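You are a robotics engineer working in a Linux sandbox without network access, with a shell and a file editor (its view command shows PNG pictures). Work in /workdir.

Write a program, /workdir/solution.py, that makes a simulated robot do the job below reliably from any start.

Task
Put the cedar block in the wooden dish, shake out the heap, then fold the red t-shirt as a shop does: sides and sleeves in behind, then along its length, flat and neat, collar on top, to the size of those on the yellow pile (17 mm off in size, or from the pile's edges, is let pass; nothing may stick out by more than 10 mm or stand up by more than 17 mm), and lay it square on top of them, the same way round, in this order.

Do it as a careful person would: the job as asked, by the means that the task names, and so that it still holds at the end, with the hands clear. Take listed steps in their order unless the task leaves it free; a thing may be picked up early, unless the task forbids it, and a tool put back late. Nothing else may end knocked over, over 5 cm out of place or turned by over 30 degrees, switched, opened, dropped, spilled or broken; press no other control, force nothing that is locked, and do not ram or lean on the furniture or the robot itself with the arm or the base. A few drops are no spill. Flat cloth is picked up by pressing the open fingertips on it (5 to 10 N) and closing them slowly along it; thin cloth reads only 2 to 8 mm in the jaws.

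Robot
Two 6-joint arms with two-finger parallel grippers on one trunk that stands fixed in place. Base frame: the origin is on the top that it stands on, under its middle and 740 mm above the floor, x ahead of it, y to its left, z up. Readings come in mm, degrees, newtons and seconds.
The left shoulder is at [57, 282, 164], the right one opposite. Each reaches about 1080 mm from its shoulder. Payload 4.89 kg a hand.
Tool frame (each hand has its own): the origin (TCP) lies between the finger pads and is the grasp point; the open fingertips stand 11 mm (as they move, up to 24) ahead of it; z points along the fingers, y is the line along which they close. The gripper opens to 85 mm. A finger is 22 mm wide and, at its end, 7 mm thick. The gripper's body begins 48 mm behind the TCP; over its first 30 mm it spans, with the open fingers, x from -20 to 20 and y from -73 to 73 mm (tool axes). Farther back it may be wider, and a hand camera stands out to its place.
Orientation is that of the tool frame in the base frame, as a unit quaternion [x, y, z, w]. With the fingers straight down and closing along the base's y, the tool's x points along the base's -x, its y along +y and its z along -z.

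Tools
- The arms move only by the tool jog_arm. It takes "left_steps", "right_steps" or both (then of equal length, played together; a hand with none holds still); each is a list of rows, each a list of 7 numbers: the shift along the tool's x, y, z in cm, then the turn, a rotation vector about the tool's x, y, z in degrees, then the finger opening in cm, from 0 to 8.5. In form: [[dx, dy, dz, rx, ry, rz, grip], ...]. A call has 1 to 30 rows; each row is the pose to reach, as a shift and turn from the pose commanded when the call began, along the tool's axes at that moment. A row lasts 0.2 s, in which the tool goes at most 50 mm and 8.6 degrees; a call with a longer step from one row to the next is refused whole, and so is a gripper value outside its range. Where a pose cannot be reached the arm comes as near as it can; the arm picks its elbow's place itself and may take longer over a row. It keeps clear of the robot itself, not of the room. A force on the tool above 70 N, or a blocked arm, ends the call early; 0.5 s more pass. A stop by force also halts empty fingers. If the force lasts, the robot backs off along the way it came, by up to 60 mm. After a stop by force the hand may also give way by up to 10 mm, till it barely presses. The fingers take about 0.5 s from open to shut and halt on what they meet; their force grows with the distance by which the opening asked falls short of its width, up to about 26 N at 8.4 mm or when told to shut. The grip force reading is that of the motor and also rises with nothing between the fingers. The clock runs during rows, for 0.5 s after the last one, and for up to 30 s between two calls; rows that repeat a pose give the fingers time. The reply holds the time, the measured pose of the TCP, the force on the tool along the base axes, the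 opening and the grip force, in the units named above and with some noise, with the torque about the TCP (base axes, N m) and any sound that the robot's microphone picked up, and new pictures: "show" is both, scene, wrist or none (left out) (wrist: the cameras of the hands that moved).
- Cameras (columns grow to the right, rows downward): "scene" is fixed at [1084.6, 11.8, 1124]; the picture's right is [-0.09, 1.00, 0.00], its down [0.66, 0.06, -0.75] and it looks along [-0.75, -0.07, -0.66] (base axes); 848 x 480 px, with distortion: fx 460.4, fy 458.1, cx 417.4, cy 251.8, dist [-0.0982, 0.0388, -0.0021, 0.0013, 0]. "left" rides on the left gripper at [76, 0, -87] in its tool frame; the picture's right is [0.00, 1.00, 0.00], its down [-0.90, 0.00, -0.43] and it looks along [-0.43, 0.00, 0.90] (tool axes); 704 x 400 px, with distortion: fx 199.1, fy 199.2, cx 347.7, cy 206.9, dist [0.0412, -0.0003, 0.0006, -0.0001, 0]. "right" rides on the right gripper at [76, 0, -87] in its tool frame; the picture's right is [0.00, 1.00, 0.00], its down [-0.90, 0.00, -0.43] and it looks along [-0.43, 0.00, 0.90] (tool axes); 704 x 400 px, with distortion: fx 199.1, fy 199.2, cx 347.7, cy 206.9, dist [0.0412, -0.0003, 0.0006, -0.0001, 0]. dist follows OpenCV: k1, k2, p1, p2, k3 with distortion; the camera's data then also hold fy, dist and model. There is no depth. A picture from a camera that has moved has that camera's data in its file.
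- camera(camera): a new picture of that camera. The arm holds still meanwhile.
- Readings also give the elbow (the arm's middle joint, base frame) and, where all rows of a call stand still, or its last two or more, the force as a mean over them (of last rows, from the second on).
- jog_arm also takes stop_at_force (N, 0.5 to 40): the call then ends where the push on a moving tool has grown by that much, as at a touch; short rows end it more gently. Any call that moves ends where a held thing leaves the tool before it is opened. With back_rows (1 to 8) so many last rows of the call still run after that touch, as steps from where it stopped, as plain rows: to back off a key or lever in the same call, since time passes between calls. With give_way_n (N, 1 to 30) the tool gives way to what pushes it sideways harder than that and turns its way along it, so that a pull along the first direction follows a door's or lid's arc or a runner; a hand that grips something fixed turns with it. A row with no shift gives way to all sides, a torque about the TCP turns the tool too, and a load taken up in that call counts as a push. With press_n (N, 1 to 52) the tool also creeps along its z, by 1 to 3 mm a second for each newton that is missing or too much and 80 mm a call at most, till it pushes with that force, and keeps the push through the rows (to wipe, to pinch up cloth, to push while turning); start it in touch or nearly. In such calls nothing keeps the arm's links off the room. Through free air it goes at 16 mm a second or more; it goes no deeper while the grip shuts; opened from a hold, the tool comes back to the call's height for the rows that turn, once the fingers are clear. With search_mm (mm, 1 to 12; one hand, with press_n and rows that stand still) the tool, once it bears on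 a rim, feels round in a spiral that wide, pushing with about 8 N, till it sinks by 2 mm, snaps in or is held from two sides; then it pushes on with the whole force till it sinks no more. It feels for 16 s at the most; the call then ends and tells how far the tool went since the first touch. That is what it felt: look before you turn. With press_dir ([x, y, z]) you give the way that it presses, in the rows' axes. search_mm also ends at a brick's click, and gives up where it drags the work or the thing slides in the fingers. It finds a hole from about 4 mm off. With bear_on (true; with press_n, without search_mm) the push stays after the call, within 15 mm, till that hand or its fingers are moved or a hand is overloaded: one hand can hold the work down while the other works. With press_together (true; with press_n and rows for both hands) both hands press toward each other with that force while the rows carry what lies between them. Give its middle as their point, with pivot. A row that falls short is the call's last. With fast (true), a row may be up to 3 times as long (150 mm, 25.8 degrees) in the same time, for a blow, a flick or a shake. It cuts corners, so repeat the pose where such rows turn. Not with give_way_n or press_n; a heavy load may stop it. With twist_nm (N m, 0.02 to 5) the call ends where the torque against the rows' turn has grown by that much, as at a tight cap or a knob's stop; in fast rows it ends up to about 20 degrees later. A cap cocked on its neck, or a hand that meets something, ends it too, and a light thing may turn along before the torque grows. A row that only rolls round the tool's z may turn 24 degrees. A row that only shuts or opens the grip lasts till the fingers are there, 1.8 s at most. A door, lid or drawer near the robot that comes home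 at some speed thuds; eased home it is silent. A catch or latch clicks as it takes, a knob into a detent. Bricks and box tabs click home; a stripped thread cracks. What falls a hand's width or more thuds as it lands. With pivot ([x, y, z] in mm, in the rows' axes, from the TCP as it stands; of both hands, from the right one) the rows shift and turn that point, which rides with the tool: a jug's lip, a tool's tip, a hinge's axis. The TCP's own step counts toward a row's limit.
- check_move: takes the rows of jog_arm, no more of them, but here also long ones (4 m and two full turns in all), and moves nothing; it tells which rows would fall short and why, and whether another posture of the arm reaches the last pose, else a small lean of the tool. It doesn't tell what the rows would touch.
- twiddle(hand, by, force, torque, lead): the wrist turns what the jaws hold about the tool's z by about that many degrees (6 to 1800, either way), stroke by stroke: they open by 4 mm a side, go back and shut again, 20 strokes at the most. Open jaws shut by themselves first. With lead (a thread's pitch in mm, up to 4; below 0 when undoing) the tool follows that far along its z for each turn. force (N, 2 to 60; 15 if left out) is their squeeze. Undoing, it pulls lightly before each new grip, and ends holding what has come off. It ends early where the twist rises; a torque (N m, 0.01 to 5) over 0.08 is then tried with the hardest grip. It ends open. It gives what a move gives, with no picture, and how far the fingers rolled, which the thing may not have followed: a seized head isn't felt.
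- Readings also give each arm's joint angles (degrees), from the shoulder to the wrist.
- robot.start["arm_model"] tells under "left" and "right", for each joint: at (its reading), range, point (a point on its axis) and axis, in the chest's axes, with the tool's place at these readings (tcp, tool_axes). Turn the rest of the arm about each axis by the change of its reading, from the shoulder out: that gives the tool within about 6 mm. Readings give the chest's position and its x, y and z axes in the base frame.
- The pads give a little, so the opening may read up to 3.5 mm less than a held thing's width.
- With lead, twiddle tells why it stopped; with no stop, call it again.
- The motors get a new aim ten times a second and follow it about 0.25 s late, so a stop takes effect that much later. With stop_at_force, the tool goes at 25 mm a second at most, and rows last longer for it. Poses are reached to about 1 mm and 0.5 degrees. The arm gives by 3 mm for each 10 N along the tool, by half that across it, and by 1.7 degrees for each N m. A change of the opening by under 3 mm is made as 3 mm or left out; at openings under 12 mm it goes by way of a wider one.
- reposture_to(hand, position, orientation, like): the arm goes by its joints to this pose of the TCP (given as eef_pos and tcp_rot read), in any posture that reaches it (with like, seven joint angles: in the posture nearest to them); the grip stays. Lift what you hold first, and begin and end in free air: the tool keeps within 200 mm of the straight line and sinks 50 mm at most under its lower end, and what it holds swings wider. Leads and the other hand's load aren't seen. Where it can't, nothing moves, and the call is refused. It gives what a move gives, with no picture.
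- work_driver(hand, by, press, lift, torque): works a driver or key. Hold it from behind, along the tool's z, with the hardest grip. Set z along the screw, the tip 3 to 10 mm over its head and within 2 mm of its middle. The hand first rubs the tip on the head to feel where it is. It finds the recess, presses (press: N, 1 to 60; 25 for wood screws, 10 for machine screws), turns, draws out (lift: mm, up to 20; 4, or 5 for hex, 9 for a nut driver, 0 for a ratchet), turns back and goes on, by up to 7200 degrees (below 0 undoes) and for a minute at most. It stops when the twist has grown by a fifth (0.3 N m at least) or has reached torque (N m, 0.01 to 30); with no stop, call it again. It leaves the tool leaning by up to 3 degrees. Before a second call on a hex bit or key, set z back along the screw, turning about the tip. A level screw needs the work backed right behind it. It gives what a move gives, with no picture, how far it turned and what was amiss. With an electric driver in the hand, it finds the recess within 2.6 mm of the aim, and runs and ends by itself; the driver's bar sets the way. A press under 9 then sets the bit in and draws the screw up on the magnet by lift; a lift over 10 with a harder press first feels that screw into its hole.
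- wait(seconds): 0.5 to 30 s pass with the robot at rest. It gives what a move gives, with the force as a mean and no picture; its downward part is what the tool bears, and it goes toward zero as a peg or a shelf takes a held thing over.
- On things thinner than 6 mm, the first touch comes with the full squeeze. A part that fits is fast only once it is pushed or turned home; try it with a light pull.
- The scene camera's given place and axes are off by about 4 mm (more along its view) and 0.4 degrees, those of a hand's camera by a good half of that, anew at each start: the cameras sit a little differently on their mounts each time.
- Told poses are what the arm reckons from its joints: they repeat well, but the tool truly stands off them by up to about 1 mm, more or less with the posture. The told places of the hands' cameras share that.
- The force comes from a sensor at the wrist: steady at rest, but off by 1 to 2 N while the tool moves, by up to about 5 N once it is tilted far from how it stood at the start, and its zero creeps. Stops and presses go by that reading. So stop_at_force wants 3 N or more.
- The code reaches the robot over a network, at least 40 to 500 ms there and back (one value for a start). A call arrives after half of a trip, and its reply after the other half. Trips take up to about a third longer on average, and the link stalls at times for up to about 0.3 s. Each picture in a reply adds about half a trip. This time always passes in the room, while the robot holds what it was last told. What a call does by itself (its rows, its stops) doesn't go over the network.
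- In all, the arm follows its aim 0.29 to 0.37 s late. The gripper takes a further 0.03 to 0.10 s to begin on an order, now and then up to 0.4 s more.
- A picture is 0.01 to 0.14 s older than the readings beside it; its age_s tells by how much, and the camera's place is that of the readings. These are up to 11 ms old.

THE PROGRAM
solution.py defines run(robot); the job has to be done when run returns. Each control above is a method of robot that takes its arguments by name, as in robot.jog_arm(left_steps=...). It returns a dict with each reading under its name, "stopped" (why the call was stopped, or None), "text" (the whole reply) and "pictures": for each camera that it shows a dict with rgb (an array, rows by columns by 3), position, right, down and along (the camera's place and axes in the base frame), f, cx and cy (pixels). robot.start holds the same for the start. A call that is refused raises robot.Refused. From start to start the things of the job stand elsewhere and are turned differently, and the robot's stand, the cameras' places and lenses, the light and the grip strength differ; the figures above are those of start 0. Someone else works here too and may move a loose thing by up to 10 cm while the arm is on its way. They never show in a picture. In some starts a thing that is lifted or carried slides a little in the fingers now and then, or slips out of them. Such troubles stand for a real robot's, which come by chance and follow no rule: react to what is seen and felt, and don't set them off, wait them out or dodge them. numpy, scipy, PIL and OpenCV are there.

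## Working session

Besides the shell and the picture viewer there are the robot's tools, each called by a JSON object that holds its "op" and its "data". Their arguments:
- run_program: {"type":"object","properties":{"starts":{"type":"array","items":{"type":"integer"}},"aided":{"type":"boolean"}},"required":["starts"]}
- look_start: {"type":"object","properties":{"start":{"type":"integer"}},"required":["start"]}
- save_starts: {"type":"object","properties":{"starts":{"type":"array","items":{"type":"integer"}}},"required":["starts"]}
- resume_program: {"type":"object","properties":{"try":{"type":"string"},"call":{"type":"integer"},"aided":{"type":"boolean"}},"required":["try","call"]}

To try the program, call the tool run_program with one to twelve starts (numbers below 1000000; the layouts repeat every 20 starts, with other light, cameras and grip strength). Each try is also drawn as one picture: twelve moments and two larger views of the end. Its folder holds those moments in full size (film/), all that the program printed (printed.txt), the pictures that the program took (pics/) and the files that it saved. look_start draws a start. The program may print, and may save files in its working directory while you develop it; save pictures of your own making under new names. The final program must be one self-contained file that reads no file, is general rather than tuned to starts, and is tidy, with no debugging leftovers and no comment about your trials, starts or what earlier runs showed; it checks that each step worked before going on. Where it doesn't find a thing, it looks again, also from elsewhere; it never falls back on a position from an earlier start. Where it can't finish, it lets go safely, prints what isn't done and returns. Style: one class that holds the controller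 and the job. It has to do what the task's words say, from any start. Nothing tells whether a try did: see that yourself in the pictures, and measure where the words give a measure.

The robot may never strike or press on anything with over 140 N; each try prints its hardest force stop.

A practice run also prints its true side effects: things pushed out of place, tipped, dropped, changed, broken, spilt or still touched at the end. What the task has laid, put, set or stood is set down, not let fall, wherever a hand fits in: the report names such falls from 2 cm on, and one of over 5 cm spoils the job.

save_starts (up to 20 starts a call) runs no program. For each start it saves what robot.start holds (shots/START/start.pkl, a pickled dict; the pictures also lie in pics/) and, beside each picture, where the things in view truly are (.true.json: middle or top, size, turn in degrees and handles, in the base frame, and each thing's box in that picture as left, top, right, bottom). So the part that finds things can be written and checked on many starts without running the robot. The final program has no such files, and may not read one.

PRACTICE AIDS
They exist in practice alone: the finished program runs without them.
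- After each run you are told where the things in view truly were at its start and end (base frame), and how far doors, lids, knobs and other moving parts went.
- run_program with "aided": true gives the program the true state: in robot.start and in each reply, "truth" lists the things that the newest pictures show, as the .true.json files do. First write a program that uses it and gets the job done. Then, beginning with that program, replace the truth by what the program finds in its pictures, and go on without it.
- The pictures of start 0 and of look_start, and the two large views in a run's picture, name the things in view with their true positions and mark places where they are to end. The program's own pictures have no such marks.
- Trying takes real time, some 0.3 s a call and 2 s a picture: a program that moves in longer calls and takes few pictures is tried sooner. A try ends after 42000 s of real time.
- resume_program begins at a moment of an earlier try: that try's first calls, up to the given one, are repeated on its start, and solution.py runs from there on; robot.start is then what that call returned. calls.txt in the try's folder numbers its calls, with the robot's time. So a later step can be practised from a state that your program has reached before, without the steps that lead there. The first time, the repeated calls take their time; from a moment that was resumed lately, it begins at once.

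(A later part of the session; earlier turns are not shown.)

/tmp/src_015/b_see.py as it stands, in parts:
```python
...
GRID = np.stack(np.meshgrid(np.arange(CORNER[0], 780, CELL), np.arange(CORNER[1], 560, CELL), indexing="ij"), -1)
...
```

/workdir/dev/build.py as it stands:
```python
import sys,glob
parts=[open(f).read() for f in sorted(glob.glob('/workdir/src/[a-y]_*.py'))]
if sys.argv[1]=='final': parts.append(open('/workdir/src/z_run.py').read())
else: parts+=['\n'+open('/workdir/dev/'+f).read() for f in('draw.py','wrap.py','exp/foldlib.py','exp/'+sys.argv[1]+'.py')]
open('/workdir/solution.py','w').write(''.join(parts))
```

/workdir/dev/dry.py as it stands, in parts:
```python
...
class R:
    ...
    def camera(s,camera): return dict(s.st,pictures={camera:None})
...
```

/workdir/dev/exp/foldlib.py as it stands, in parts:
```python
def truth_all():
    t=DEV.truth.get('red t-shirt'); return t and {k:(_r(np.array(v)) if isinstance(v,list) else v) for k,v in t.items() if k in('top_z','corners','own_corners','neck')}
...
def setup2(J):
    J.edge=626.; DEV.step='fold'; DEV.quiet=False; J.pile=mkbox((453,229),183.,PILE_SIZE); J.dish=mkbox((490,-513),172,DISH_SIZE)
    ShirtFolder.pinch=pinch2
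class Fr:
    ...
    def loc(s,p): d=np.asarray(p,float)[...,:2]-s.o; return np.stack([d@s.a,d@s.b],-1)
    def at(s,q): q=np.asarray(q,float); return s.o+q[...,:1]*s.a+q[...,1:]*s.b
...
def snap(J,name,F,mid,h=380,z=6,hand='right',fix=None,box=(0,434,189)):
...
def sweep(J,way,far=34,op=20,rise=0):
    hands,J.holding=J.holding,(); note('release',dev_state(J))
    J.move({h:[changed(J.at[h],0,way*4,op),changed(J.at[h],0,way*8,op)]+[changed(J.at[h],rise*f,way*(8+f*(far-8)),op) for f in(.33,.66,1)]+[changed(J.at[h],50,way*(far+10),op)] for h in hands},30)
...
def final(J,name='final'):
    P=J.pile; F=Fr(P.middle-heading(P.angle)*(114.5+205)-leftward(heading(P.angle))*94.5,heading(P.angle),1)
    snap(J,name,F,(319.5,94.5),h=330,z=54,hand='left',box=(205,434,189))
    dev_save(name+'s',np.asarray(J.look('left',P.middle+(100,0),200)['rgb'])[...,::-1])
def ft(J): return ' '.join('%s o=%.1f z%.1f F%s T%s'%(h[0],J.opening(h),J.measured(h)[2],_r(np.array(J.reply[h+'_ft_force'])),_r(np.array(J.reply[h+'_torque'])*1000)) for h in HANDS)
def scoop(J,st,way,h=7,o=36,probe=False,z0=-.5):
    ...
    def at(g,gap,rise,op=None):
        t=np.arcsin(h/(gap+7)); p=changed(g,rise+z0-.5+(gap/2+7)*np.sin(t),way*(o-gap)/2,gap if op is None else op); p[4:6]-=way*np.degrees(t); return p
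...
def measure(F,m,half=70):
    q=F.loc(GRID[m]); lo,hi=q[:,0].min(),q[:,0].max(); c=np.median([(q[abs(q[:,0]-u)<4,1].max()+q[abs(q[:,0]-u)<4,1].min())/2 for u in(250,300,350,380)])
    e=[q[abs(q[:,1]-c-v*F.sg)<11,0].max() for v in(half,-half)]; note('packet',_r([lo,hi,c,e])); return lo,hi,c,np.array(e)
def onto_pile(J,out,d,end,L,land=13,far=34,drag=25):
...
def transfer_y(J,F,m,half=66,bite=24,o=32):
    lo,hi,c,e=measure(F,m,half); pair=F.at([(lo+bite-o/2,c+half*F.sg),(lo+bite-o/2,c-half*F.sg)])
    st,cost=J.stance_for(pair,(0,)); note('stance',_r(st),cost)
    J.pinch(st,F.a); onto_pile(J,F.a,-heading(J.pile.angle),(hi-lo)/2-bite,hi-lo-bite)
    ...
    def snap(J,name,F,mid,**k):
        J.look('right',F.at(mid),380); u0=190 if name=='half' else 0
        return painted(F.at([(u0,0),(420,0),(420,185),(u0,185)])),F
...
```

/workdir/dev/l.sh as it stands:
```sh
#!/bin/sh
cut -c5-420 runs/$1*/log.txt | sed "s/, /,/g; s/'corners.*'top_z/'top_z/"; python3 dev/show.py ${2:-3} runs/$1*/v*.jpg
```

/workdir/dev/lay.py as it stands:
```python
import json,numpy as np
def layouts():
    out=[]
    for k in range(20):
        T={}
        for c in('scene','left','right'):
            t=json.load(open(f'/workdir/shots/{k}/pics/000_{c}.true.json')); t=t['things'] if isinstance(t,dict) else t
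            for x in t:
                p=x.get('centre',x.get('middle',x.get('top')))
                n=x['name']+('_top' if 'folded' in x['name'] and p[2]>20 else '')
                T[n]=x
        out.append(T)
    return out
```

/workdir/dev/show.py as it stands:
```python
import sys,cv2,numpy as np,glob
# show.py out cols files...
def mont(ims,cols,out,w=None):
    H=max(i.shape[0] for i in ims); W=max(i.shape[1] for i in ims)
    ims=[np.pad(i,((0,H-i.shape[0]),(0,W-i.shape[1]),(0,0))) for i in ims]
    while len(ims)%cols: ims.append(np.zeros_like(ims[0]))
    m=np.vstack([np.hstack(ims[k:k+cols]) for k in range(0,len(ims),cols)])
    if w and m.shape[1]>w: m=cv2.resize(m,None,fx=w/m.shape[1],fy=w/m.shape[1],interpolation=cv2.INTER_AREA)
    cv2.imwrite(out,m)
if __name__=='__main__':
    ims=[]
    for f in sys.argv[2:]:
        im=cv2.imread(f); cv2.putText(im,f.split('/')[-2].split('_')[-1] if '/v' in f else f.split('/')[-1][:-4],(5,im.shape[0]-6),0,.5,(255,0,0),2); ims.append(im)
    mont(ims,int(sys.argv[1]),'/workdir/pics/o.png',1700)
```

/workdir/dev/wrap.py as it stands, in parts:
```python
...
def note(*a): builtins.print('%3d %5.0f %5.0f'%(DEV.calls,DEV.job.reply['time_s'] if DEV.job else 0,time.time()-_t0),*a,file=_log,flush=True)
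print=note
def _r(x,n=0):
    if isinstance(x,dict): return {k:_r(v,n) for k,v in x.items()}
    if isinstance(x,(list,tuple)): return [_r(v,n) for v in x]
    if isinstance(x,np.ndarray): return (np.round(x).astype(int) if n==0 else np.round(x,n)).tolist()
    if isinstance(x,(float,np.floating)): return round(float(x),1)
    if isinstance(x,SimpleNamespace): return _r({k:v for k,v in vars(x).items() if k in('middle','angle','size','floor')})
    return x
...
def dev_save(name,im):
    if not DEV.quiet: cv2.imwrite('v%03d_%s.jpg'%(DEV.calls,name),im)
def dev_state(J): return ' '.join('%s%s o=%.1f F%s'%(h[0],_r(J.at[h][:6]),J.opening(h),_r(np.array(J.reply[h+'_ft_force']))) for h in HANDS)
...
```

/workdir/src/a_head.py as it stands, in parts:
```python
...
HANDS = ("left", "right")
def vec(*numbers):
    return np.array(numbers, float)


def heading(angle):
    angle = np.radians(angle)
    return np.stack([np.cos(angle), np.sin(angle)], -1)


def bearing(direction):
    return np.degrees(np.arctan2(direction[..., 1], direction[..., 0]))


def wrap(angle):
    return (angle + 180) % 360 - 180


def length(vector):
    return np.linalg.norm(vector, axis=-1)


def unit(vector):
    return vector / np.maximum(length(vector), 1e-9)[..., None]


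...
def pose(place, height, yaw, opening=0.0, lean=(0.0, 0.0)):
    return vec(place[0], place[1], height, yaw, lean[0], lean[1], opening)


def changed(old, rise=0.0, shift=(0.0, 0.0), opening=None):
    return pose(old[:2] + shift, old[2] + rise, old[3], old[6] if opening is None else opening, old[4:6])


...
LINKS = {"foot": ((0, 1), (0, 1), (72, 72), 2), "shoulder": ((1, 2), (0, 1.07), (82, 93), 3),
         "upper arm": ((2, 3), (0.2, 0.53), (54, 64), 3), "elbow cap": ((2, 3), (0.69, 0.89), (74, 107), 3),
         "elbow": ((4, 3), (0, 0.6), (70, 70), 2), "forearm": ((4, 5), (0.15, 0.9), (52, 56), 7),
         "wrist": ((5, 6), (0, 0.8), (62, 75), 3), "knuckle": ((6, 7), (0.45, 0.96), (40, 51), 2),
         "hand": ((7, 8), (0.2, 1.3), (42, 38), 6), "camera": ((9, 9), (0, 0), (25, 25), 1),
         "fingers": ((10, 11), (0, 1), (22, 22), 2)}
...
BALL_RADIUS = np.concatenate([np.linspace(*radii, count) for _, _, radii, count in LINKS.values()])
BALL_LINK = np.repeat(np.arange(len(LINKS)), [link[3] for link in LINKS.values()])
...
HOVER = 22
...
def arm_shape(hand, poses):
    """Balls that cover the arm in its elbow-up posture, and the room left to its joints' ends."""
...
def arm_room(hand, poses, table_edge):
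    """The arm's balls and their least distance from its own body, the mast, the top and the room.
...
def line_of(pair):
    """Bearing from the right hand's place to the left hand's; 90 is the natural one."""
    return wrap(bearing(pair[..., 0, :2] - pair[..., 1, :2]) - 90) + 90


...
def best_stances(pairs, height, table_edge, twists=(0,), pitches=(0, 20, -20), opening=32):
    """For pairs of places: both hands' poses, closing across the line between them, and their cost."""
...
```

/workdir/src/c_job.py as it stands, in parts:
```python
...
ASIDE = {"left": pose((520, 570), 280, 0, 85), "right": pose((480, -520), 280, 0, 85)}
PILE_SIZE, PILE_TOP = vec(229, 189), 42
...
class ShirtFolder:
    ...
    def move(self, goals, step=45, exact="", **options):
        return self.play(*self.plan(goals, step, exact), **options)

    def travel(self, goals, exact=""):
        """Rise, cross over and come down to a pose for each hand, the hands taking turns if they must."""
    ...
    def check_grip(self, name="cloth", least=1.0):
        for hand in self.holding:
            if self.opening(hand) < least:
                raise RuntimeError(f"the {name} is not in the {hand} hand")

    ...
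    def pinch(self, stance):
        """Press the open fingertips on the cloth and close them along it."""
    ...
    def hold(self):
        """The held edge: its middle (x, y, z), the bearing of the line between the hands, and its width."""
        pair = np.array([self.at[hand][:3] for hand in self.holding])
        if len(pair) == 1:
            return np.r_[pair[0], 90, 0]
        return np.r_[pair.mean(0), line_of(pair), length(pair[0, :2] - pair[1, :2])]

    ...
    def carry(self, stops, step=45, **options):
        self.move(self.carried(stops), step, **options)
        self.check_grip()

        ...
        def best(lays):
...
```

View /workdir/pics/o.png

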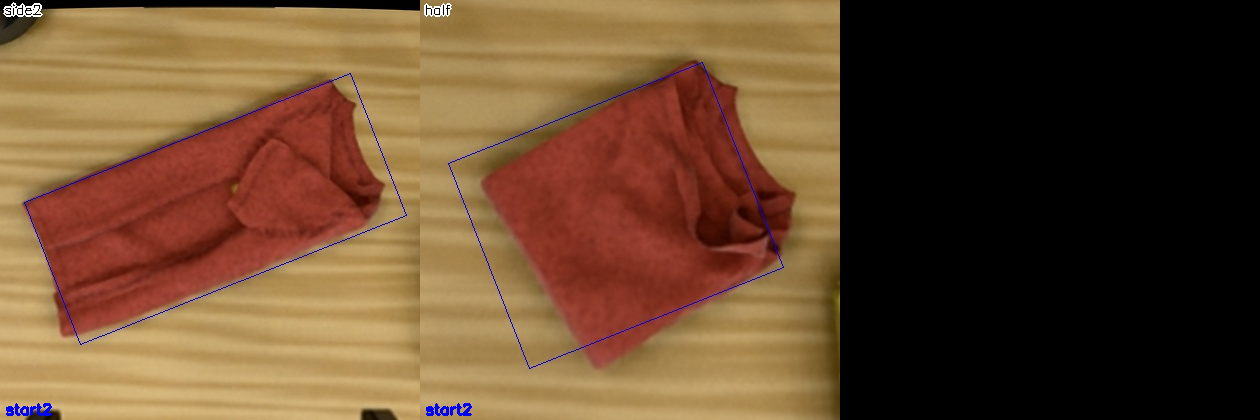

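```bash
cd /workdir && cat >> dev/exp/foldlib.py <<'E'
def slip(J,way,op=14,path=((4,1),(10,3),(20,6),(32,12),(55,45))):
    hands,J.holding=J.holding,(); note('release',dev_state(J))
    J.move({h:[changed(J.at[h],0,way*0,op)]*2+[changed(J.at[h],z,way*k,op) for k,z in path] for h in hands},30)
def fold_over(J,places,targets,land=(8,8),arc=.75,tilt=0,opening=32,far=34):
    "places: the middle of the bite; targets: where the foot of the bite goes"
    places,targets=np.array(places),np.array(targets); way=unit((targets-places).sum(0)); best=None
    for o in([0,1],[1,0]):
        tw=wrap(2*(bearing(way)+90-line_of(places[o])))/2
        st,c=best_stances(places[o][None],.5,J.edge,(tw,),(0,12,-12,24,-24),opening); c=c+best_stances(targets[o][None],8,J.edge,(tw,),(0,22,-22,44,-44),opening)[1]
        if best is None or c[0]<best[0]: best=c[0],st[0],o
    c,st,o=best; note('fold stance',_r(c),_r(st))
    J.pinch(dict(zip(HANDS,st)),way); goals={}
    for h,k in zip(HANDS,o):
        a=J.at[h]; r=length(targets[k]-a[:2])/2
        goals[h]=[pose(a[:2]+(targets[k]-a[:2])*(1-np.cos(t))/2,max(arc*r,28)*np.sin(t)+land[k]*(t/np.pi)**.5,a[3],0,a[4:6]*(1-t/np.pi)+way*tilt*t/np.pi) for t in np.linspace(0,np.pi,15)[1:]]
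        goals[h]+=[goals[h][-1]]
    J.move(goals,30); J.check_grip(); slip(J,way) if tilt else sweep(J,way,far)
def hem_up(J,F,m,fold=200,bite=28,**k):
    q=F.loc(GRID[m]); mid=lambda us:np.median([(q[abs(q[:,0]-u)<4,1].max()+q[abs(q[:,0]-u)<4,1].min())/2 for u in us]); c0,c1=mid((15,30,60)),mid((340,360,380))
    foot=np.array([(bite,c0-66),(bite,c0+66)],float); fold_over(J,F.at(foot-(bite/2,0)),F.at(foot*(-1,1)+(2*fold,c1-c0)),opening=bite+4,**k)
E
cat > dev/exp/t1.py <<'E'
def experiment(J):
    setup2(J); F=Fr(vec(338,-369),heading(111.6),-1); m,F=snap(J,'side2',F,(210,95),fix=(20,370))
    hem_up(J,F,m,fold=192,bite=22,land=(26,26),tilt=40); m,F=snap(J,'half',F,(320,95),h=300,z=12,box=(195,424,189))
    transfer_y(J,F,m); final(J)
E
python3 dev/build.py t1 && python3 dev/dry.py "[2]" 0 2>&1 | tail -3; cut -c13-250 /tmp/dry2/log.txt | tail -25
```

```text
2 FAIL RuntimeError('the arms have no room for a move') 25 1
    [] [] ['-20.9', 'no', 'no']
  0 packet [189.4, 421.1, 93.0, [421.1, 420.8]]
  0 stance {'left': [290, -176, 2, 22, -11, -4, 32], 'right': [413, -127, 4, 202, 22, 9, 32]} 1248.5650733776865
  1   room -20.9 {'left': [[511, 398, 274, 1, 0, 8, 32], [290, -176, 24, 22, -11, -4, 32]], 'right': [[370, -40, 371, 7, 8, 8, 32], [413, -127, 26, 202, 22, 9, 32]]}
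  1 Traceback (most recent call last):
kdir/solution.py", line 998, in run
eriment(J); builtins.print('ok',round(J.reply['time_s']),round(time.time()-_t0))
~~~~~~~^^^
kdir/solution.py", line 1135, in experiment
_y(J,F,m); final(J)
~~^^^^^^^
kdir/solution.py", line 1104, in transfer_y
st,F.a); onto_pile(J,F.a,-heading(J.pile.angle),(hi-lo)/2-bite,hi-lo-bite)
^^^^^^^
kdir/solution.py", line 1030, in pinch2
({**{hand: ASIDE[hand] for hand in HANDS}, **{h: changed(p, HOVER+z) for h, p in stance.items()}}, "end")
^^^^^^^^^^^^^^^^^^^^^^^^^^^^^^^^^^^^^^^^^^^^^^^^^^^^^^^^^^^^^^^^^^^^^^^^^^^^^^^^^^^^^^^^^^^^^^^^^^^^^^^^^
kdir/solution.py", line 579, in travel
y(*max(plans, key=lambda plan: plan[1]))
~^^^^^^^^^^^^^^^^^^^^^^^^^^^^^^^^^^^^^^^
kdir/solution.py", line 977, in g
,**k)
kdir/solution.py", line 532, in play
ntimeError("the arms have no room for a move")
: the arms have no room for a move
```

```bash
cd /workdir && cat >> dev/exp/foldlib.py <<'E'
def transfer_y(J,F,m,half=66,bite=24,o=28,s=1):
    lo,hi,c,e=measure(F,m,half); pair=F.at([(lo+bite-o/2,c+half*F.sg*s),(lo+bite-o/2,c-half*F.sg*s)])
    st,cost=best_stances(pair[None],.5,J.edge,(0,),(0,12,-12,24,-24),o); st=dict(zip(HANDS,st[0])); note('stance',_r(st),cost)
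    J.pinch(st,F.a); onto_pile(J,F.a,-heading(J.pile.angle)*s,(hi-lo)/2-bite,hi-lo-bite)
E
sed -i 's/transfer_y(J,F,m)/transfer_y(J,F,m,s=-1)/' dev/exp/t1.py
python3 dev/build.py t1 && python3 dev/dry.py "[2]" 0 2>&1 | tail -3; cut -c13-250 /tmp/dry2/log.txt | tail -25
```

```text
2 ok 50 0
    [] [] []
  0 fold stance 8.8 [[482, -300, 0, -158, 0, 0, 26], [359, -349, 0, 22, 0, 0, 26]]
  0 pinched l[478, -290, 0, -158, 0, 0] o=3.0 F[0, 0, 0] r[355, -339, 0, 22, 0, 0] o=3.0 F[0, 0, 0]
  0 release l[353, 26, 26, -158, -8, 48] o=3.0 F[0, 0, 0] r[230, -22, 26, 22, -8, 32] o=3.0 F[0, 0, 0]
  0 packet [189.4, 421.1, 93.0, [421.1, 420.8]]
  0 stance {'left': [412, -125, 0, -158, 0, 0, 28], 'right': [290, -174, 0, 22, 0, 0, 28]} [0.]
  0 pinched l[408, -114, 0, -158, 0, 0] o=3.0 F[0, 0, 0] r[285, -163, 0, 22, 0, 0] o=3.0 F[0, 0, 0]
  0 over pile l[590, 302, 295, -87, 0, 0] o=3.0 F[0, 0, 0] r[597, 170, 295, 93, 0, 0] o=3.0 F[0, 0, 0]
  0 release l[358, 290, 55, -87, 16, 0] o=3.0 F[0, 0, 0] r[365, 158, 55, 93, 0, 0] o=3.0 F[0, 0, 0]
```

{"op": "resume_program", "data": {"try": "020_start2", "call": 82, "aided": true}}

```text
start 2: the program ran to its end; ended at 343 s after 23 calls; force stops 0; side effects: none; picture: runs/022_start2/film.png
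truly, at the start (base frame, mm): cedar block middle [471.0, 230.0, 51.0], turned 107.0 degrees; wooden dish top [490.0, -513.0, 5.0], turned 82.0 degrees; red t-shirt middle [179.0, 98.0, 31.0], its own corners (two of the hem, then the upper outer ends) [[247.0, 100.0, 2.0], [188.0, 96.0, 2.0], [145.0, 196.0, 1.0], [234.0, 23.0, 1.0]], the middle of its top edge [79.0, 107.0, 2.0], 20% lying open; folded child t-shirt middle [453.0, 229.0, 31.0], turned 93.0 degrees; folded child t-shirt middle [455.0, 232.0, 10.0], turned 91.0 degrees
truly, at the end (base frame, mm): cedar block middle [491.0, -512.0, 14.0], turned 172.0 degrees; wooden dish top [490.0, -513.0, 5.0], turned 82.0 degrees; red t-shirt middle [431.0, 230.0, 53.0], its own corners (two of the hem, then the upper outer ends) [[519.0, 132.0, 23.0], [484.0, 322.0, 42.0], [482.0, 216.0, 47.0], [504.0, 242.0, 47.0]], the middle of its top edge [552.0, 258.0, 43.0], 33% lying open; folded child t-shirt middle [451.0, 230.0, 31.0], turned 93.0 degrees; folded child t-shirt middle [455.0, 233.0, 10.0], turned 91.0 degrees; wooden dish middle [490.0, -513.0, 12.0], turned 82.0 degrees
ok 342 615
```

```bash
cd /workdir && dev/l.sh 022
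```

```text
  278     3 side2 F [339,-369] 111.6 -1 u -16..423 15:0/177 60:-1/181 120:0/182 180:0/182 220:0/184 260:1/182 300:0/182 340:-2/181 375:-2/182 395:-2/174 {'top_z': 36.0,'own_corners': [[395,-336,8],[462,-323,19],[259,-53,16],[334,-4,12]],'neck': [265,51,2]}
  278     3 fold stance 7.9 [[479,-302,0,-159,0,0,26],[356,-351,0,21,0,0,26]]
  289    34 pinched l[475,-292,0,-159,0,0] o=2.9 F[0,-2,6] r[352,-340,0,21,0,0] o=4.0 F[2,-3,11]
  296   138 release l[350,25,26,-159,-8,48] o=2.9 F[1,0,-1] r[228,-24,26,21,-8,32] o=2.9 F[0,1,-1]
  307   196 half F [339,-369] 111.6 -1 u 194..422 220:-6/184 260:-6/182 300:-5/184 340:0/183 375:2/181 395:0/171 {'top_z': 46.0,'own_corners': [[256,7,11],[317,45,14],[260,-56,11],[335,-10,9]],'neck': [267,48,2]}
  307   196 packet [194.2,422.4,90.0,[418.3,414.7]]
  307   196 stance {'left': [409,-122,0,-158,0,0,28],'right': [286,-171,0,22,0,0,28]} [0.]
  317   268 pinched l[404,-111,0,-158,0,0] o=7.6 F[1,-4,15] r[281,-159,0,22,0,0] o=7.2 F[3,-4,19]
  327   431 over pile l[588,302,291,-87,0,0] o=6.1 F[0,0,0] r[595,170,291,93,0,0] o=3.2 F[0,0,0]
  327   437 hang {'top_z': 301.0,'own_corners': [[575,150,105],[567,311,103],[578,211,139],[597,246,121]],'neck': [613,245,65]}
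  334   559 laid {'top_z': 77.0,'own_corners': [[521,132,23],[505,317,44],[489,212,46],[520,238,48]],'neck': [569,249,35]}
  334   559 release l[360,290,55,-87,16,0] o=4.8 F[2,1,5] r[366,158,55,93,0,0] o=3.2 F[2,1,2]
  340   612 final F [767,340] -177.0 1 u 207..451 220:16/178 260:-19/194 300:-17/198 340:-11/202 375:-5/192 395:-2/189 {'top_z': 79.0,'own_corners': [[519,132,23],[484,322,42],[482,216,47],[504,242,47]],'neck': [552,258,43]}
```

View /workdir/pics/o.png

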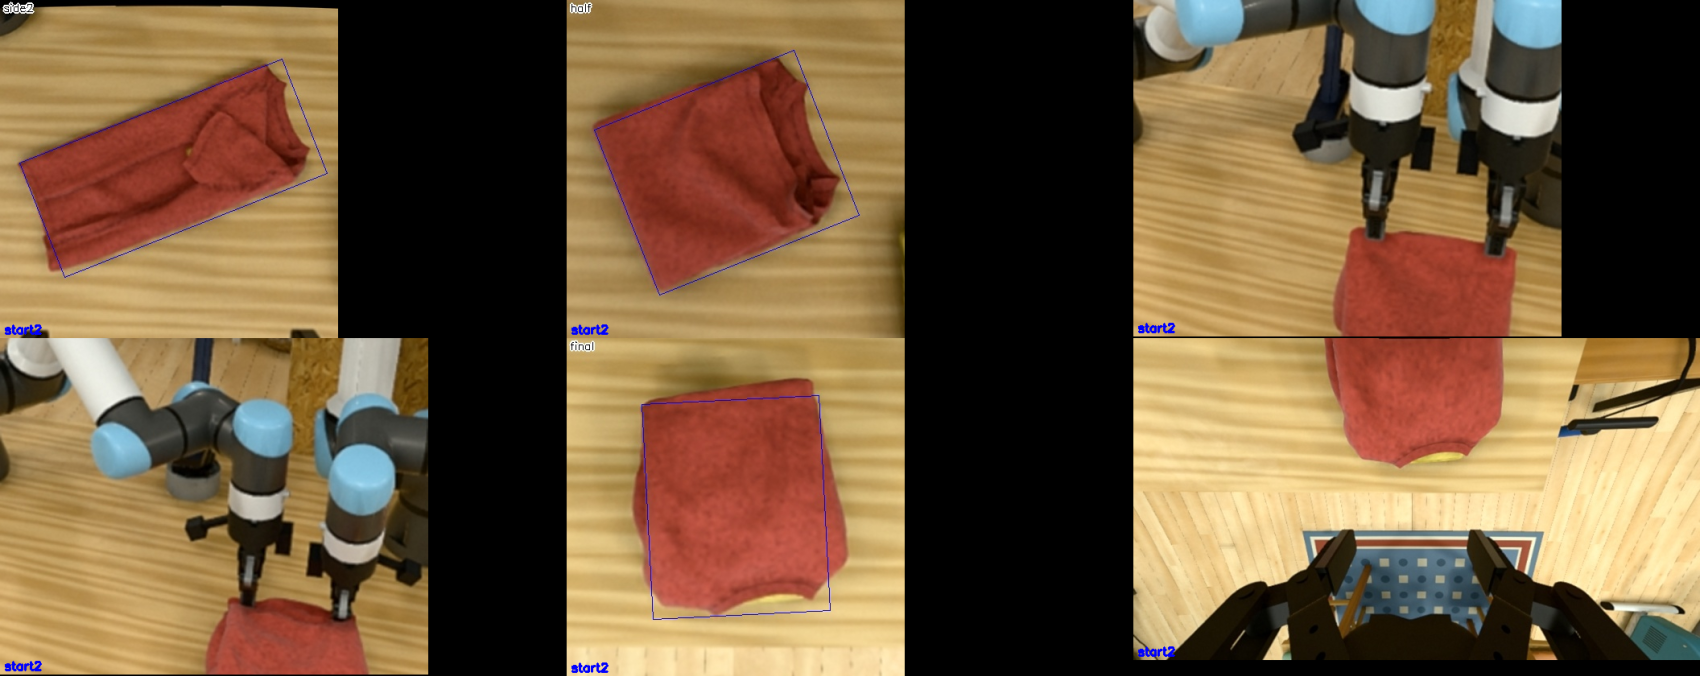

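```bash
cd /workdir && cat >> dev/exp/foldlib.py <<'E'
def collar_down(J,F,m,fold=200,bite=26,half=70,**k):
    q=F.loc(GRID[m]); mid=lambda us:np.median([(q[abs(q[:,0]-u)<4,1].max()+q[abs(q[:,0]-u)<4,1].min())/2 for u in us]); c0,c1=mid((15,30,60)),mid((340,360,380))
    e=np.mean([q[abs(q[:,1]-c1-v)<4,0].max() for v in(half,-half)]); note('shoulder',e,c0,c1)
    foot=np.array([(e-bite,c1-half),(e-bite,c1+half)],float); fold_over(J,F.at(foot+(bite/2+1,0)),F.at(foot*(-1,1)+(2*fold,c0-c1)),opening=bite+6,**k)
def scene(J,name): dev_save(name,cv2.resize(np.asarray(J.robot.camera(camera='scene')['pictures']['scene']['rgb'])[200:440,280:640,::-1],None,fx=1.5,fy=1.5,interpolation=cv2.INTER_CUBIC)); note(name,truth_all())
def onto_pile(J,out,d,end,L,land=13,far=34,drag=25,flip=True):
    "out: from the hands along the lying packet; d: direction of laying; end: where the hands end, from the pile's middle along d; L: hanging length"
    s=J.hold(); out=np.r_[out,0,0,0]; Z=vec(0,0,1,0,0); P=J.pile; line=P.angle-90
    stop=lambda k,z:np.r_[P.middle+d*k,PILE_TOP+z,line,s[4]]; k0=end-L-drag
    J.carry([s+out*10+Z*50,s+out*60+Z*140,s+out*140+Z*(L+PILE_TOP+30),stop(k0,L+45)]+[stop(k0,L+45)]*3,30)
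    note('over pile',dev_state(J)); scene(J,'hang')
    J.carry([stop(k0,L+15)]+[stop(k0+(L+drag)*f,land+(L+15-land)*g) for f,g in((.15,.94),(.35,.8),(.55,.62),(.75,.39),(.9,.17),(1,0),(1,0))],18)
    scene(J,'laid')
    if flip: sweep(J,d,far)
    else:
        hands,J.holding=J.holding,(); note('release',dev_state(J))
        J.move({h:[changed(J.at[h],0,d*k,op) for k,op in((4,14),(9,24),(16,38),(16,38))]+[changed(J.at[h],50,d*20,38)] for h in hands},30)
def transfer_v(J,F,m,half=70,bite=30,o=36,s=1,**k):
    lo,hi,c,e=measure(F,m,half); e=min(e.mean(),hi-6); pair=F.at([(e-bite+o/2,c+half*F.sg*s),(e-bite+o/2,c-half*F.sg*s)])
    st,cost=best_stances(pair[None],.5,J.edge,(0,),(0,12,-12),o); st=dict(zip(HANDS,st[0])); note('stance',_r(st),cost)
    scoop(J,st,-F.a,o=o,**k); q=J.hold(); J.carry([q+np.r_[-F.a*12,60,0,0]],25); scene(J,'lift'); note(ft(J))
    onto_pile(J,-F.a,-heading(J.pile.angle)*s,e-bite-(lo+hi)/2,e-bite-lo,flip=False,land=12)
E
cat > dev/exp/t1.py <<'E'
def experiment(J):
    setup2(J); F=Fr(vec(338,-369),heading(111.6),-1); m,F=snap(J,'side2',F,(210,95),fix=(20,370))
    collar_down(J,F,m,fold=203,land=(12,12)); F=Fr(F.at((406,0)),-F.a,-F.sg); m,F=snap(J,'half',F,(320,95),h=300,z=12,box=(200,424,189))
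    transfer_v(J,F,m,h=5,z0=-1.5,probe=True); final(J)
E
python3 dev/build.py t1 && python3 dev/dry.py "[2]" 0 2>&1 | tail -3; cut -c13-250 /tmp/dry2/log.txt | tail -25
```

```text
2 ok 55 1
    [] [] ['-3.4']
  0 shoulder 420.9237251904343 92.9818738858129 93.14396242319899
  0 fold stance 3.6 [[339, 71, 0, -158, 0, 0, 32], [209, 20, 2, 22, -11, -4, 32]]
  0 pinched l[344, 58, 0, -158, 0, 0] o=3.0 F[0, 0, 0] r[214, 7, 2, 22, -11, -4] o=3.0 F[0, 0, 0]
  0 release l[485, -299, 12, -158, 0, 0] o=3.0 F[0, 0, 0] r[355, -350, 12, 22, 0, 0] o=3.0 F[0, 0, 0]
  0 packet [188.8, 421.3, 92.7, [421.2, 421.0]]
  0 stance {'left': [488, -307, 0, -158, 0, 0, 36], 'right': [358, -358, 0, 22, 0, 0, 36]} [0.]
  0 (36, 8) l o=36.0 z9.4 F[0, 0, 0] T[0, 0, 0] r o=36.0 z9.4 F[0, 0, 0] T[0, 0, 0]
  0 (36, 5) l o=36.0 z6.4 F[0, 0, 0] T[0, 0, 0] r o=36.0 z6.4 F[0, 0, 0] T[0, 0, 0]
  0 (36, 2) l o=36.0 z3.4 F[0, 0, 0] T[0, 0, 0] r o=36.0 z3.4 F[0, 0, 0] T[0, 0, 0]
  0 (36, 0) l o=36.0 z1.4 F[0, 0, 0] T[0, 0, 0] r o=36.0 z1.4 F[0, 0, 0] T[0, 0, 0]
  0 (22, 0) l o=22.0 z1.6 F[0, 0, 0] T[0, 0, 0] r o=22.0 z1.6 F[0, 0, 0] T[0, 0, 0]
  0 (13, 0) l o=13.0 z1.9 F[0, 0, 0] T[0, 0, 0] r o=13.0 z1.9 F[0, 0, 0] T[0, 0, 0]
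  0   room -3.4 {'left': [[484, -294, 3, -158, 6, -16, 0], [484, -294, 3, -158, 6, -16, 0]], 'right': [[353, -346, 3, 22, 6, -16, 0], [353, -346, 3, 22, 6, -16, 0]]}
  0 (10, 1, 0) l o=3.0 z3.0 F[0, 0, 0] T[0, 0, 0] r o=3.0 z3.0 F[0, 0, 0] T[0, 0, 0]
  0 l o=3.0 z63.0 F[0, 0, 0] T[0, 0, 0] r o=3.0 z63.0 F[0, 0, 0] T[0, 0, 0]
  0 over pile l[308, 292, 283, -87, 0, 8] o=3.0 F[0, 0, 0] r[316, 152, 283, 93, 0, 0] o=3.0 F[0, 0, 0]
  1 release l[529, 303, 54, -87, 0, 0] o=3.0 F[0, 0, 0] r[537, 163, 54, 93, 0, 0] o=3.0 F[0, 0, 0]
```

{"op": "resume_program", "data": {"try": "020_start2", "call": 82, "aided": true}}

```text
start 2: the program ran to its end; ended at 323 s after 18 calls; force stops 0; side effects: child tee is still touched; picture: runs/023_start2/film.png
truly, at the start (base frame, mm): cedar block middle [471.0, 230.0, 51.0], turned 107.0 degrees; wooden dish top [490.0, -513.0, 5.0], turned 82.0 degrees; red t-shirt middle [179.0, 98.0, 31.0], its own corners (two of the hem, then the upper outer ends) [[247.0, 100.0, 2.0], [188.0, 96.0, 2.0], [145.0, 196.0, 1.0], [234.0, 23.0, 1.0]], the middle of its top edge [79.0, 107.0, 2.0], 20% lying open; folded child t-shirt middle [453.0, 229.0, 31.0], turned 93.0 degrees; folded child t-shirt middle [455.0, 232.0, 10.0], turned 91.0 degrees
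truly, at the end (base frame, mm): cedar block middle [491.0, -512.0, 14.0], turned 172.0 degrees; wooden dish top [490.0, -513.0, 5.0], turned 82.0 degrees; red t-shirt middle [392.0, -262.0, 12.0], its own corners (two of the hem, then the upper outer ends) [[395.0, -349.0, 5.0], [477.0, -339.0, 9.0], [382.0, -230.0, 5.0], [376.0, -304.0, 16.0]], the middle of its top edge [421.0, -361.0, 14.0], 28% lying open; wooden dish middle [490.0, -513.0, 12.0], turned 82.0 degrees
FAIL RuntimeError('the arms have no room for a move') 322 385
```

```bash
cd /workdir && dev/l.sh 023 4
```

```text
  278     3 side2 F [339,-369] 111.7 -1 u -16..424 15:0/177 60:0/181 120:0/182 180:0/182 220:0/184 260:1/182 300:0/182 340:-2/182 375:-2/182 395:-1/174 {'top_z': 36.0,'own_corners': [[395,-336,8],[462,-323,19],[259,-53,16],[334,-4,12]],'neck': [265,51,2]}
  278     3 shoulder 412.071951916231 89.02353395067392 90.11850204429331
  278     3 fold stance 3.7 [[340,62,0,-158,0,0,32],[210,10,2,22,-11,-4,32]]
  288    58 pinched l[345,49,0,-158,0,0] o=5.1 F[-1,3,10] r[215,-3,2,22,-11,-4] o=2.1 F[2,1,6]
  297   225 release l[479,-292,12,-158,0,0] o=5.1 F[1,0,2] r[349,-344,12,22,0,0] o=2.1 F[1,0,1]
  306   273 half F [189,8] -68.3 1 u 223..443 220:11/11 260:3/197 300:2/191 340:-2/190 375:-5/187 395:-4/182 {'top_z': 45.0,'own_corners': [[395,-348,7],[473,-338,15],[381,-228,5],[375,-302,16]],'neck': [425,-362,4]}
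  306   273 packet [223.8,443.2,95.5,[438.5,442.5]]
  306   273 stance {'left': [500,-326,0,-158,0,0,36],'right': [370,-378,0,22,0,0,36]} [0.]
  316   294 (36,8) l o=35.9 z9.7 F[0,0,1] T[10,40,10] r o=35.9 z9.9 F[1,0,1] T[0,80,10]
  318   313 (36,5) l o=35.9 z7.1 F[-1,1,1] T[-140,-40,10] r o=35.9 z6.8 F[2,0,4] T[0,210,-20]
  319   332 (36,2) l o=36.5 z5.0 F[0,1,4] T[-10,170,10] r o=36.5 z5.3 F[0,0,9] T[150,170,0]
  320   354 (36,0) l o=36.5 z4.0 F[0,0,9] T[130,180,10] r o=36.9 z4.7 F[0,-1,19] T[240,270,-10]
  322   385 (22,0) l o=22.4 z3.9 F[2,-2,10] T[60,190,20] r o=23.2 z4.2 F[-4,-7,40] T[520,500,60]
  322   385   room -20.0 {'left': [[496,-315,2,-158,5,-13,13],[496,-315,2,-158,5,-13,13]],'right': [[366,-367,2,22,5,-13,13],[366,-367,2,22,5,-13,13]]}
  322   385 Traceback (most recent call last):
le "solution.py",line 998,in run
try: experiment(J); builtins.print('ok',round(J.reply['time_s']),round(time.time()-_t0))
     ~~~~~~~~~~^^^
le "solution.py",line 1161,in experiment
transfer_v(J,F,m,h=5,z0=-1.5,probe=True); final(J)
~~~~~~~~~~^^^^^^^^^^^^^^^^^^^^^^^^^^^^^^
le "solution.py",line 1155,in transfer_v
scoop(J,st,-F.a,o=o,**k); q=J.hold(); J.carry([q+np.r_[-F.a*12,60,0,0]],25); scene(J,'lift'); note(ft(J))
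~~~~~^^^^^^^^^^^^^^^^^^^
le "solution.py",line 1081,in scoop
J.move({k:[at(g,*q) for q in r] for k,g in st.items()},exact='all'); note(r[-1],ft(J))
~~~~~~^^^^^^^^^^^^^^^^^^^^^^^^^^^^^^^^^^^^^^^^^^^^^^^^^^^^^^^^^^^^^
le "solution.py",line 561,in move
return self.play(*self.plan(goals,step,exact),**options)
       ~~~~~~~~~^^^^^^^^^^^^^^^^^^^^^^^^^^^^^^^^^^^^^^^^^^^
le "solution.py",line 977,in g
r=f(J,*a,**k)
le "solution.py",line 532,in play
raise RuntimeError("the arms have no room for a move")
imeError: the arms have no room for a move
```

View /workdir/pics/o.png

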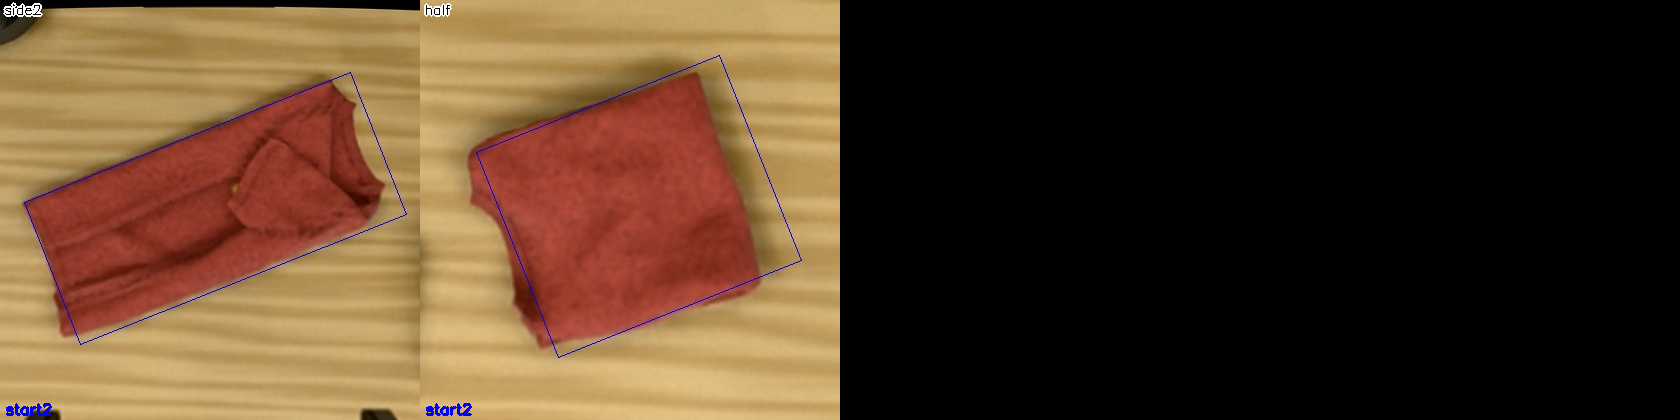

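```bash
cd /workdir && sed -n '83,102p' runs/023_start2/calls.txt | tr '\n' ';'; cat > /tmp/q.py <<'E'
import sys; sys.path.insert(0,'/workdir/dev')
from lib import *
for ln in ((0,0),(3,-7),(5,-13),(6,-16)):
    P={'left':np.array([[496,-315,2,-158,*ln,13.]]),'right':np.array([[366,-367,2,22,*ln,13.]])}
    (l,lr),(r,rr)=(arm_room(h,P[h],626) for h in HANDS)
    d=np.linalg.norm(l[0][:,None]-r[0],axis=-1)-BALL_RADIUS[:,None]-BALL_RADIUS; i,j=np.unravel_index(d.argmin(),d.shape); N=list(LINKS)
    print(ln,lr,rr,arm_shape('left',P['left'])[1],d.min(),N[BALL_LINK[i]],N[BALL_LINK[j]])
E
python3 /tmp/q.py; cat dev/lib.py dev/feas.py
```

```text
83 277.9 s jog_arm;84 278.2 s camera;85 282.3 s jog_arm;86 285.8 s jog_arm;87 288.4 s jog_arm;88 292.7 s jog_arm;89 296.6 s jog_arm;90 298.9 s jog_arm;91 302.4 s jog_arm;92 305.7 s jog_arm;93 306.0 s camera;94 310.6 s jog_arm;95 314.7 s jog_arm;96 316.4 s jog_arm;97 317.7 s jog_arm;98 319.0 s jog_arm;99 320.3 s jog_arm;100 322.4 s jog_arm;(0, 0) [80.84112386] [35.71380931] [80.84112386] 39.96357727050781 knuckle knuckle
(3, -7) [29.11506843] [45.5727748] [29.11506843] 39.763397216796875 knuckle knuckle
(5, -13) [-15.44849443] [43.74702708] [-15.44849443] 39.58970642089844 knuckle knuckle
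(6, -16) [-38.32707294] [41.89055888] [-38.32707294] 39.50251770019531 knuckle knuckle
import sys,time,json,pickle,glob,os; sys.path.insert(0,'/workdir/dev')
for _f in sorted(glob.glob('/workdir/src/[a-c]_*.py')): exec(compile(open(_f).read(),_f,'exec'))
exec(open('/workdir/dev/draw.py').read())
from show import mont
def load(p):
    c=json.load(open(p[:-4]+'.json')); c['rgb']=cv2.imread(p)[...,::-1].copy()
    for k in('position','right','down','along'): c[k]=np.array(c[k],float)
    return c
exec(open('/workdir/dev/lib.py').read())
from lay import layouts
EDGE={6:470,10:470,14:524,15:520,19:570}; L=layouts()
def box(c,a,size):
    b=SimpleNamespace(middle=vec(*c[:2]),angle=a,size=size); b.mask=(abs(in_box(b,GRID))<size/2).all(-1); return b
def scene(k):
    T=L[k]; p,d=T['folded child t-shirt_top'],T['wooden dish']
    return box(p['centre'],p['yaw']+90,PILE_SIZE),box(d.get('top',d.get('centre')),d['yaw']+90,DISH_SIZE),EDGE.get(k,624)
def at(P,pts):
    pts=np.array(pts,float)-(215,0); up=heading(P[:,None,2]); return P[:,None,:2]+up*pts[:,:1]+leftward(up)*pts[:,1:]
def study(k):
    pile,dish,edge=scene(k); taken=pile.mask|dish.mask
    for foot,r in(((0,0),55),((60,420),80),((60,-420),80)): taken=taken|(length(GRID-foot)<r)
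    free=depth_in(~taken)
    P=np.stack(np.meshgrid(np.arange(160,460,20),np.arange(-300,60,20),np.arange(-180,180,10)),-1).reshape(-1,3).astype(float)
    S=SHIRT.copy(); S[[3,-4],1]*=.93
    w=at(P,np.vstack([along(np.vstack([S,S[0]]),30),[(u,v) for u in(70,170,270,350) for v in(-70,0,70)]])); c={'obst':(np.maximum(18-sample(free,w),0)**2).sum(1)/20,'edge':(np.maximum(w[...,0]-edge+10,0)**2).sum(1)/50}
    tot=c['obst']+c['edge']
    def either(pair,z,pit,sw=True,tw=(0,)):
        q=at(P,pair); a=best_stances(q,z,edge,tw,pit)[1]
        return np.minimum(a,best_stances(q[:,::-1],z,edge,tw,pit)[1]) if sw else a
    lo,hi=(0,24,-24),(0,22,-22,44,-44)
    tasks=[('pick',[(396,70),(396,-70)],0,lo,False),('hem',[(14,70),(14,-70)],0,lo,True),('sL',[(14,134),(312,215)],0,lo,True),('sR',[(14,-134),(312,-215)],0,lo,True),('eL',[(14,54),(312,-27)],8,hi,True),('eR',[(14,-54),(312,27)],8,hi,True),
      ('layE',[(384,118),(384,-118)],7,hi,True),('layS',[(-60,118),(-60,-118)],390,hi,True)]
    for i,(n,pair,z,pit,sw) in enumerate(tasks):
        keep=np.argsort(tot)[:[2500,1500,600,400,300,200,200,200][i]]; P,tot=P[keep],tot[keep]; c={a:b[keep] for a,b in c.items()}
        c[n]=either(pair,z,pit,sw); tot=tot+c[n]
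    o=np.argsort(tot); j=o[0]; alt=[i for i in o if abs(wrap(P[i,2]-P[j,2]))>50][:1]
    for j in [j]+alt: print(k,P[j].astype(int),int(tot[j]),{a:int(b[j]) for a,b in c.items() if b[j]>=8})
if __name__=='__main__':
    for k in eval(sys.argv[1]): study(k)
```

```bash
cd /workdir && cat >> dev/exp/foldlib.py <<'E'
def transfer_v(J,F,m,half=70,bite=56,o=44,s=1,z=1.5):
    lo,hi,c,e=measure(F,m,half); e=min(e.mean(),hi-8); pair=F.at([(e-bite+o/2,c+half*F.sg*s),(e-bite+o/2,c-half*F.sg*s)])
    st,cost=best_stances(pair[None],z,J.edge,(0,),(0,12,-12),o); st=dict(zip(HANDS,st[0])); note('stance',_r(st),cost)
    J.pinch(st,-F.a); q=J.hold(); J.carry([q+np.r_[-F.a*12,60,0,0]],25); scene(J,'lift'); note(ft(J))
    onto_pile(J,-F.a,-heading(J.pile.angle)*s,e-bite-(lo+hi)/2,e-bite-lo,flip=False,land=12)
def pinch2(J,stance,drift=(0,0),z=0):
    J.travel({**{hand: ASIDE[hand] for hand in HANDS}, **{h: changed(p, HOVER+z) for h, p in stance.items()}}, "end")
    o=max(p[6] for p in stance.values()); steps=[(12,o),(6,o),(2,o),(0,o),(0,o)]+[(0,g) for g in np.linspace(o,13,round((o-13)/9)+1)[1:]]+[(0,0),(0,0)]
    J.move({h:[changed(g,rise,np.array(drift)*(o-max(op,4))/2,op) for rise,op in steps] for h,g in stance.items()},exact='all'); J.holding=tuple(stance); note('pinched',dev_state(J)); J.check_grip()
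E
cat > dev/exp/t1.py <<'E'
def experiment(J):
    setup2(J); F=Fr(vec(189,8),heading(-68.3),1); m,F=snap(J,'half',F,(320,95),h=300,z=12,box=(200,424,189))
    transfer_v(J,F,m); final(J)
E
python3 dev/build.py t1 && python3 dev/dry.py "[2]" 0 2>&1 | tail -3; cut -c13-250 /tmp/dry2/log.txt | tail -25
```

```text
2 ok 26 0
    [] [] []
  0 packet [189.0, 420.9, 92.7, [420.9, 420.4]]
  0 stance {'left': [480, -284, 2, -158, 0, 0, 44], 'right': [350, -336, 2, 22, 0, 0, 44]} [0.]
  0 pinched l[473, -265, 2, -158, 0, 0] o=3.0 F[0, 0, 0] r[343, -317, 2, 22, 0, 0] o=3.0 F[0, 0, 0]
  0 l o=3.0 z61.5 F[0, 0, 0] T[0, 0, 0] r o=3.0 z61.5 F[0, 0, 0] T[0, 0, 0]
  0 over pile l[309, 292, 255, -87, 8, 8] o=3.0 F[0, 0, 0] r[316, 152, 255, 93, 0, 0] o=3.0 F[0, 0, 0]
  0 release l[501, 302, 54, -87, 0, 0] o=3.0 F[0, 0, 0] r[509, 162, 54, 93, 0, 0] o=3.0 F[0, 0, 0]
```

{"op": "resume_program", "data": {"try": "023_start2", "call": 93, "aided": true}}

```text
start 2: the program ran to its end; ended at 344 s after 17 calls; force stops 0; side effects: none; picture: runs/024_start2/film.png
truly, at the start (base frame, mm): cedar block middle [471.0, 230.0, 51.0], turned 107.0 degrees; wooden dish top [490.0, -513.0, 5.0], turned 82.0 degrees; red t-shirt middle [179.0, 98.0, 31.0], its own corners (two of the hem, then the upper outer ends) [[247.0, 100.0, 2.0], [188.0, 96.0, 2.0], [145.0, 196.0, 1.0], [234.0, 23.0, 1.0]], the middle of its top edge [79.0, 107.0, 2.0], 20% lying open; folded child t-shirt middle [453.0, 229.0, 31.0], turned 93.0 degrees; folded child t-shirt middle [455.0, 232.0, 10.0], turned 91.0 degrees
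truly, at the end (base frame, mm): cedar block middle [491.0, -512.0, 14.0], turned 172.0 degrees; wooden dish top [490.0, -513.0, 5.0], turned 82.0 degrees; red t-shirt middle [413.0, 203.0, 51.0], its own corners (two of the hem, then the upper outer ends) [[509.0, 194.0, 43.0], [336.0, 111.0, 2.0], [398.0, 228.0, 50.0], [455.0, 190.0, 53.0]], the middle of its top edge [538.0, 221.0, 45.0], 32% lying open; folded child t-shirt middle [453.0, 229.0, 31.0], turned 93.0 degrees; folded child t-shirt middle [455.0, 233.0, 10.0], turned 91.0 degrees; wooden dish middle [490.0, -513.0, 12.0], turned 82.0 degrees
ok 343 790
```

```bash
cd /workdir && dev/l.sh 024 3
```

```text
  307   313 half F [189,8] -68.3 1 u 223..443 220:10/21 260:3/197 300:2/191 340:-1/191 375:-5/186 395:-5/181 {'top_z': 45.0,'own_corners': [[395,-348,7],[473,-338,15],[381,-228,5],[375,-302,16]],'neck': [425,-362,4]}
  307   313 packet [223.9,443.4,95.8,[438.7,442.6]]
  307   313 stance {'left': [491,-304,2,-158,0,0,44],'right': [361,-355,2,22,0,0,44]} [0.]
  318   389 pinched l[484,-285,2,-158,0,0] o=6.1 F[1,-2,9] r[354,-337,2,22,0,0] o=7.6 F[3,-3,14]
  320   449 lift {'top_z': 80.0,'own_corners': [[379,-317,61],[460,-329,13],[379,-222,5],[368,-289,26]],'neck': [407,-318,52]}
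  320   449 l o=5.1 z56.2 F[0,0,0] T[30,20,0] r o=7.2 z56.1 F[1,0,0] T[40,60,-40]
  329   609 over pile l[315,292,242,-87,8,8] o=4.4 F[1,0,-1] r[322,152,242,93,0,0] o=6.8 F[1,0,-1]
  329   614 hang {'top_z': 265.0,'own_corners': [[325,184,244],[332,108,20],[323,215,137],[320,182,191]],'neck': [334,213,239]}
  335   739 laid {'top_z': 94.0,'own_corners': [[505,193,54],[336,111,2],[400,229,51],[456,190,53]],'neck': [513,221,51]}
  335   739 release l[495,301,54,-87,0,0] o=4.4 F[0,0,-1] r[502,161,54,93,0,0] o=6.8 F[0,0,0]
  341   788 final F [767,340] -177.0 1 u 232..456 260:22/202 300:6/206 340:-3/206 375:-5/208 395:-2/211 {'top_z': 91.0,'own_corners': [[509,194,43],[336,111,2],[398,228,50],[455,190,53]],'neck': [538,221,45]}
```

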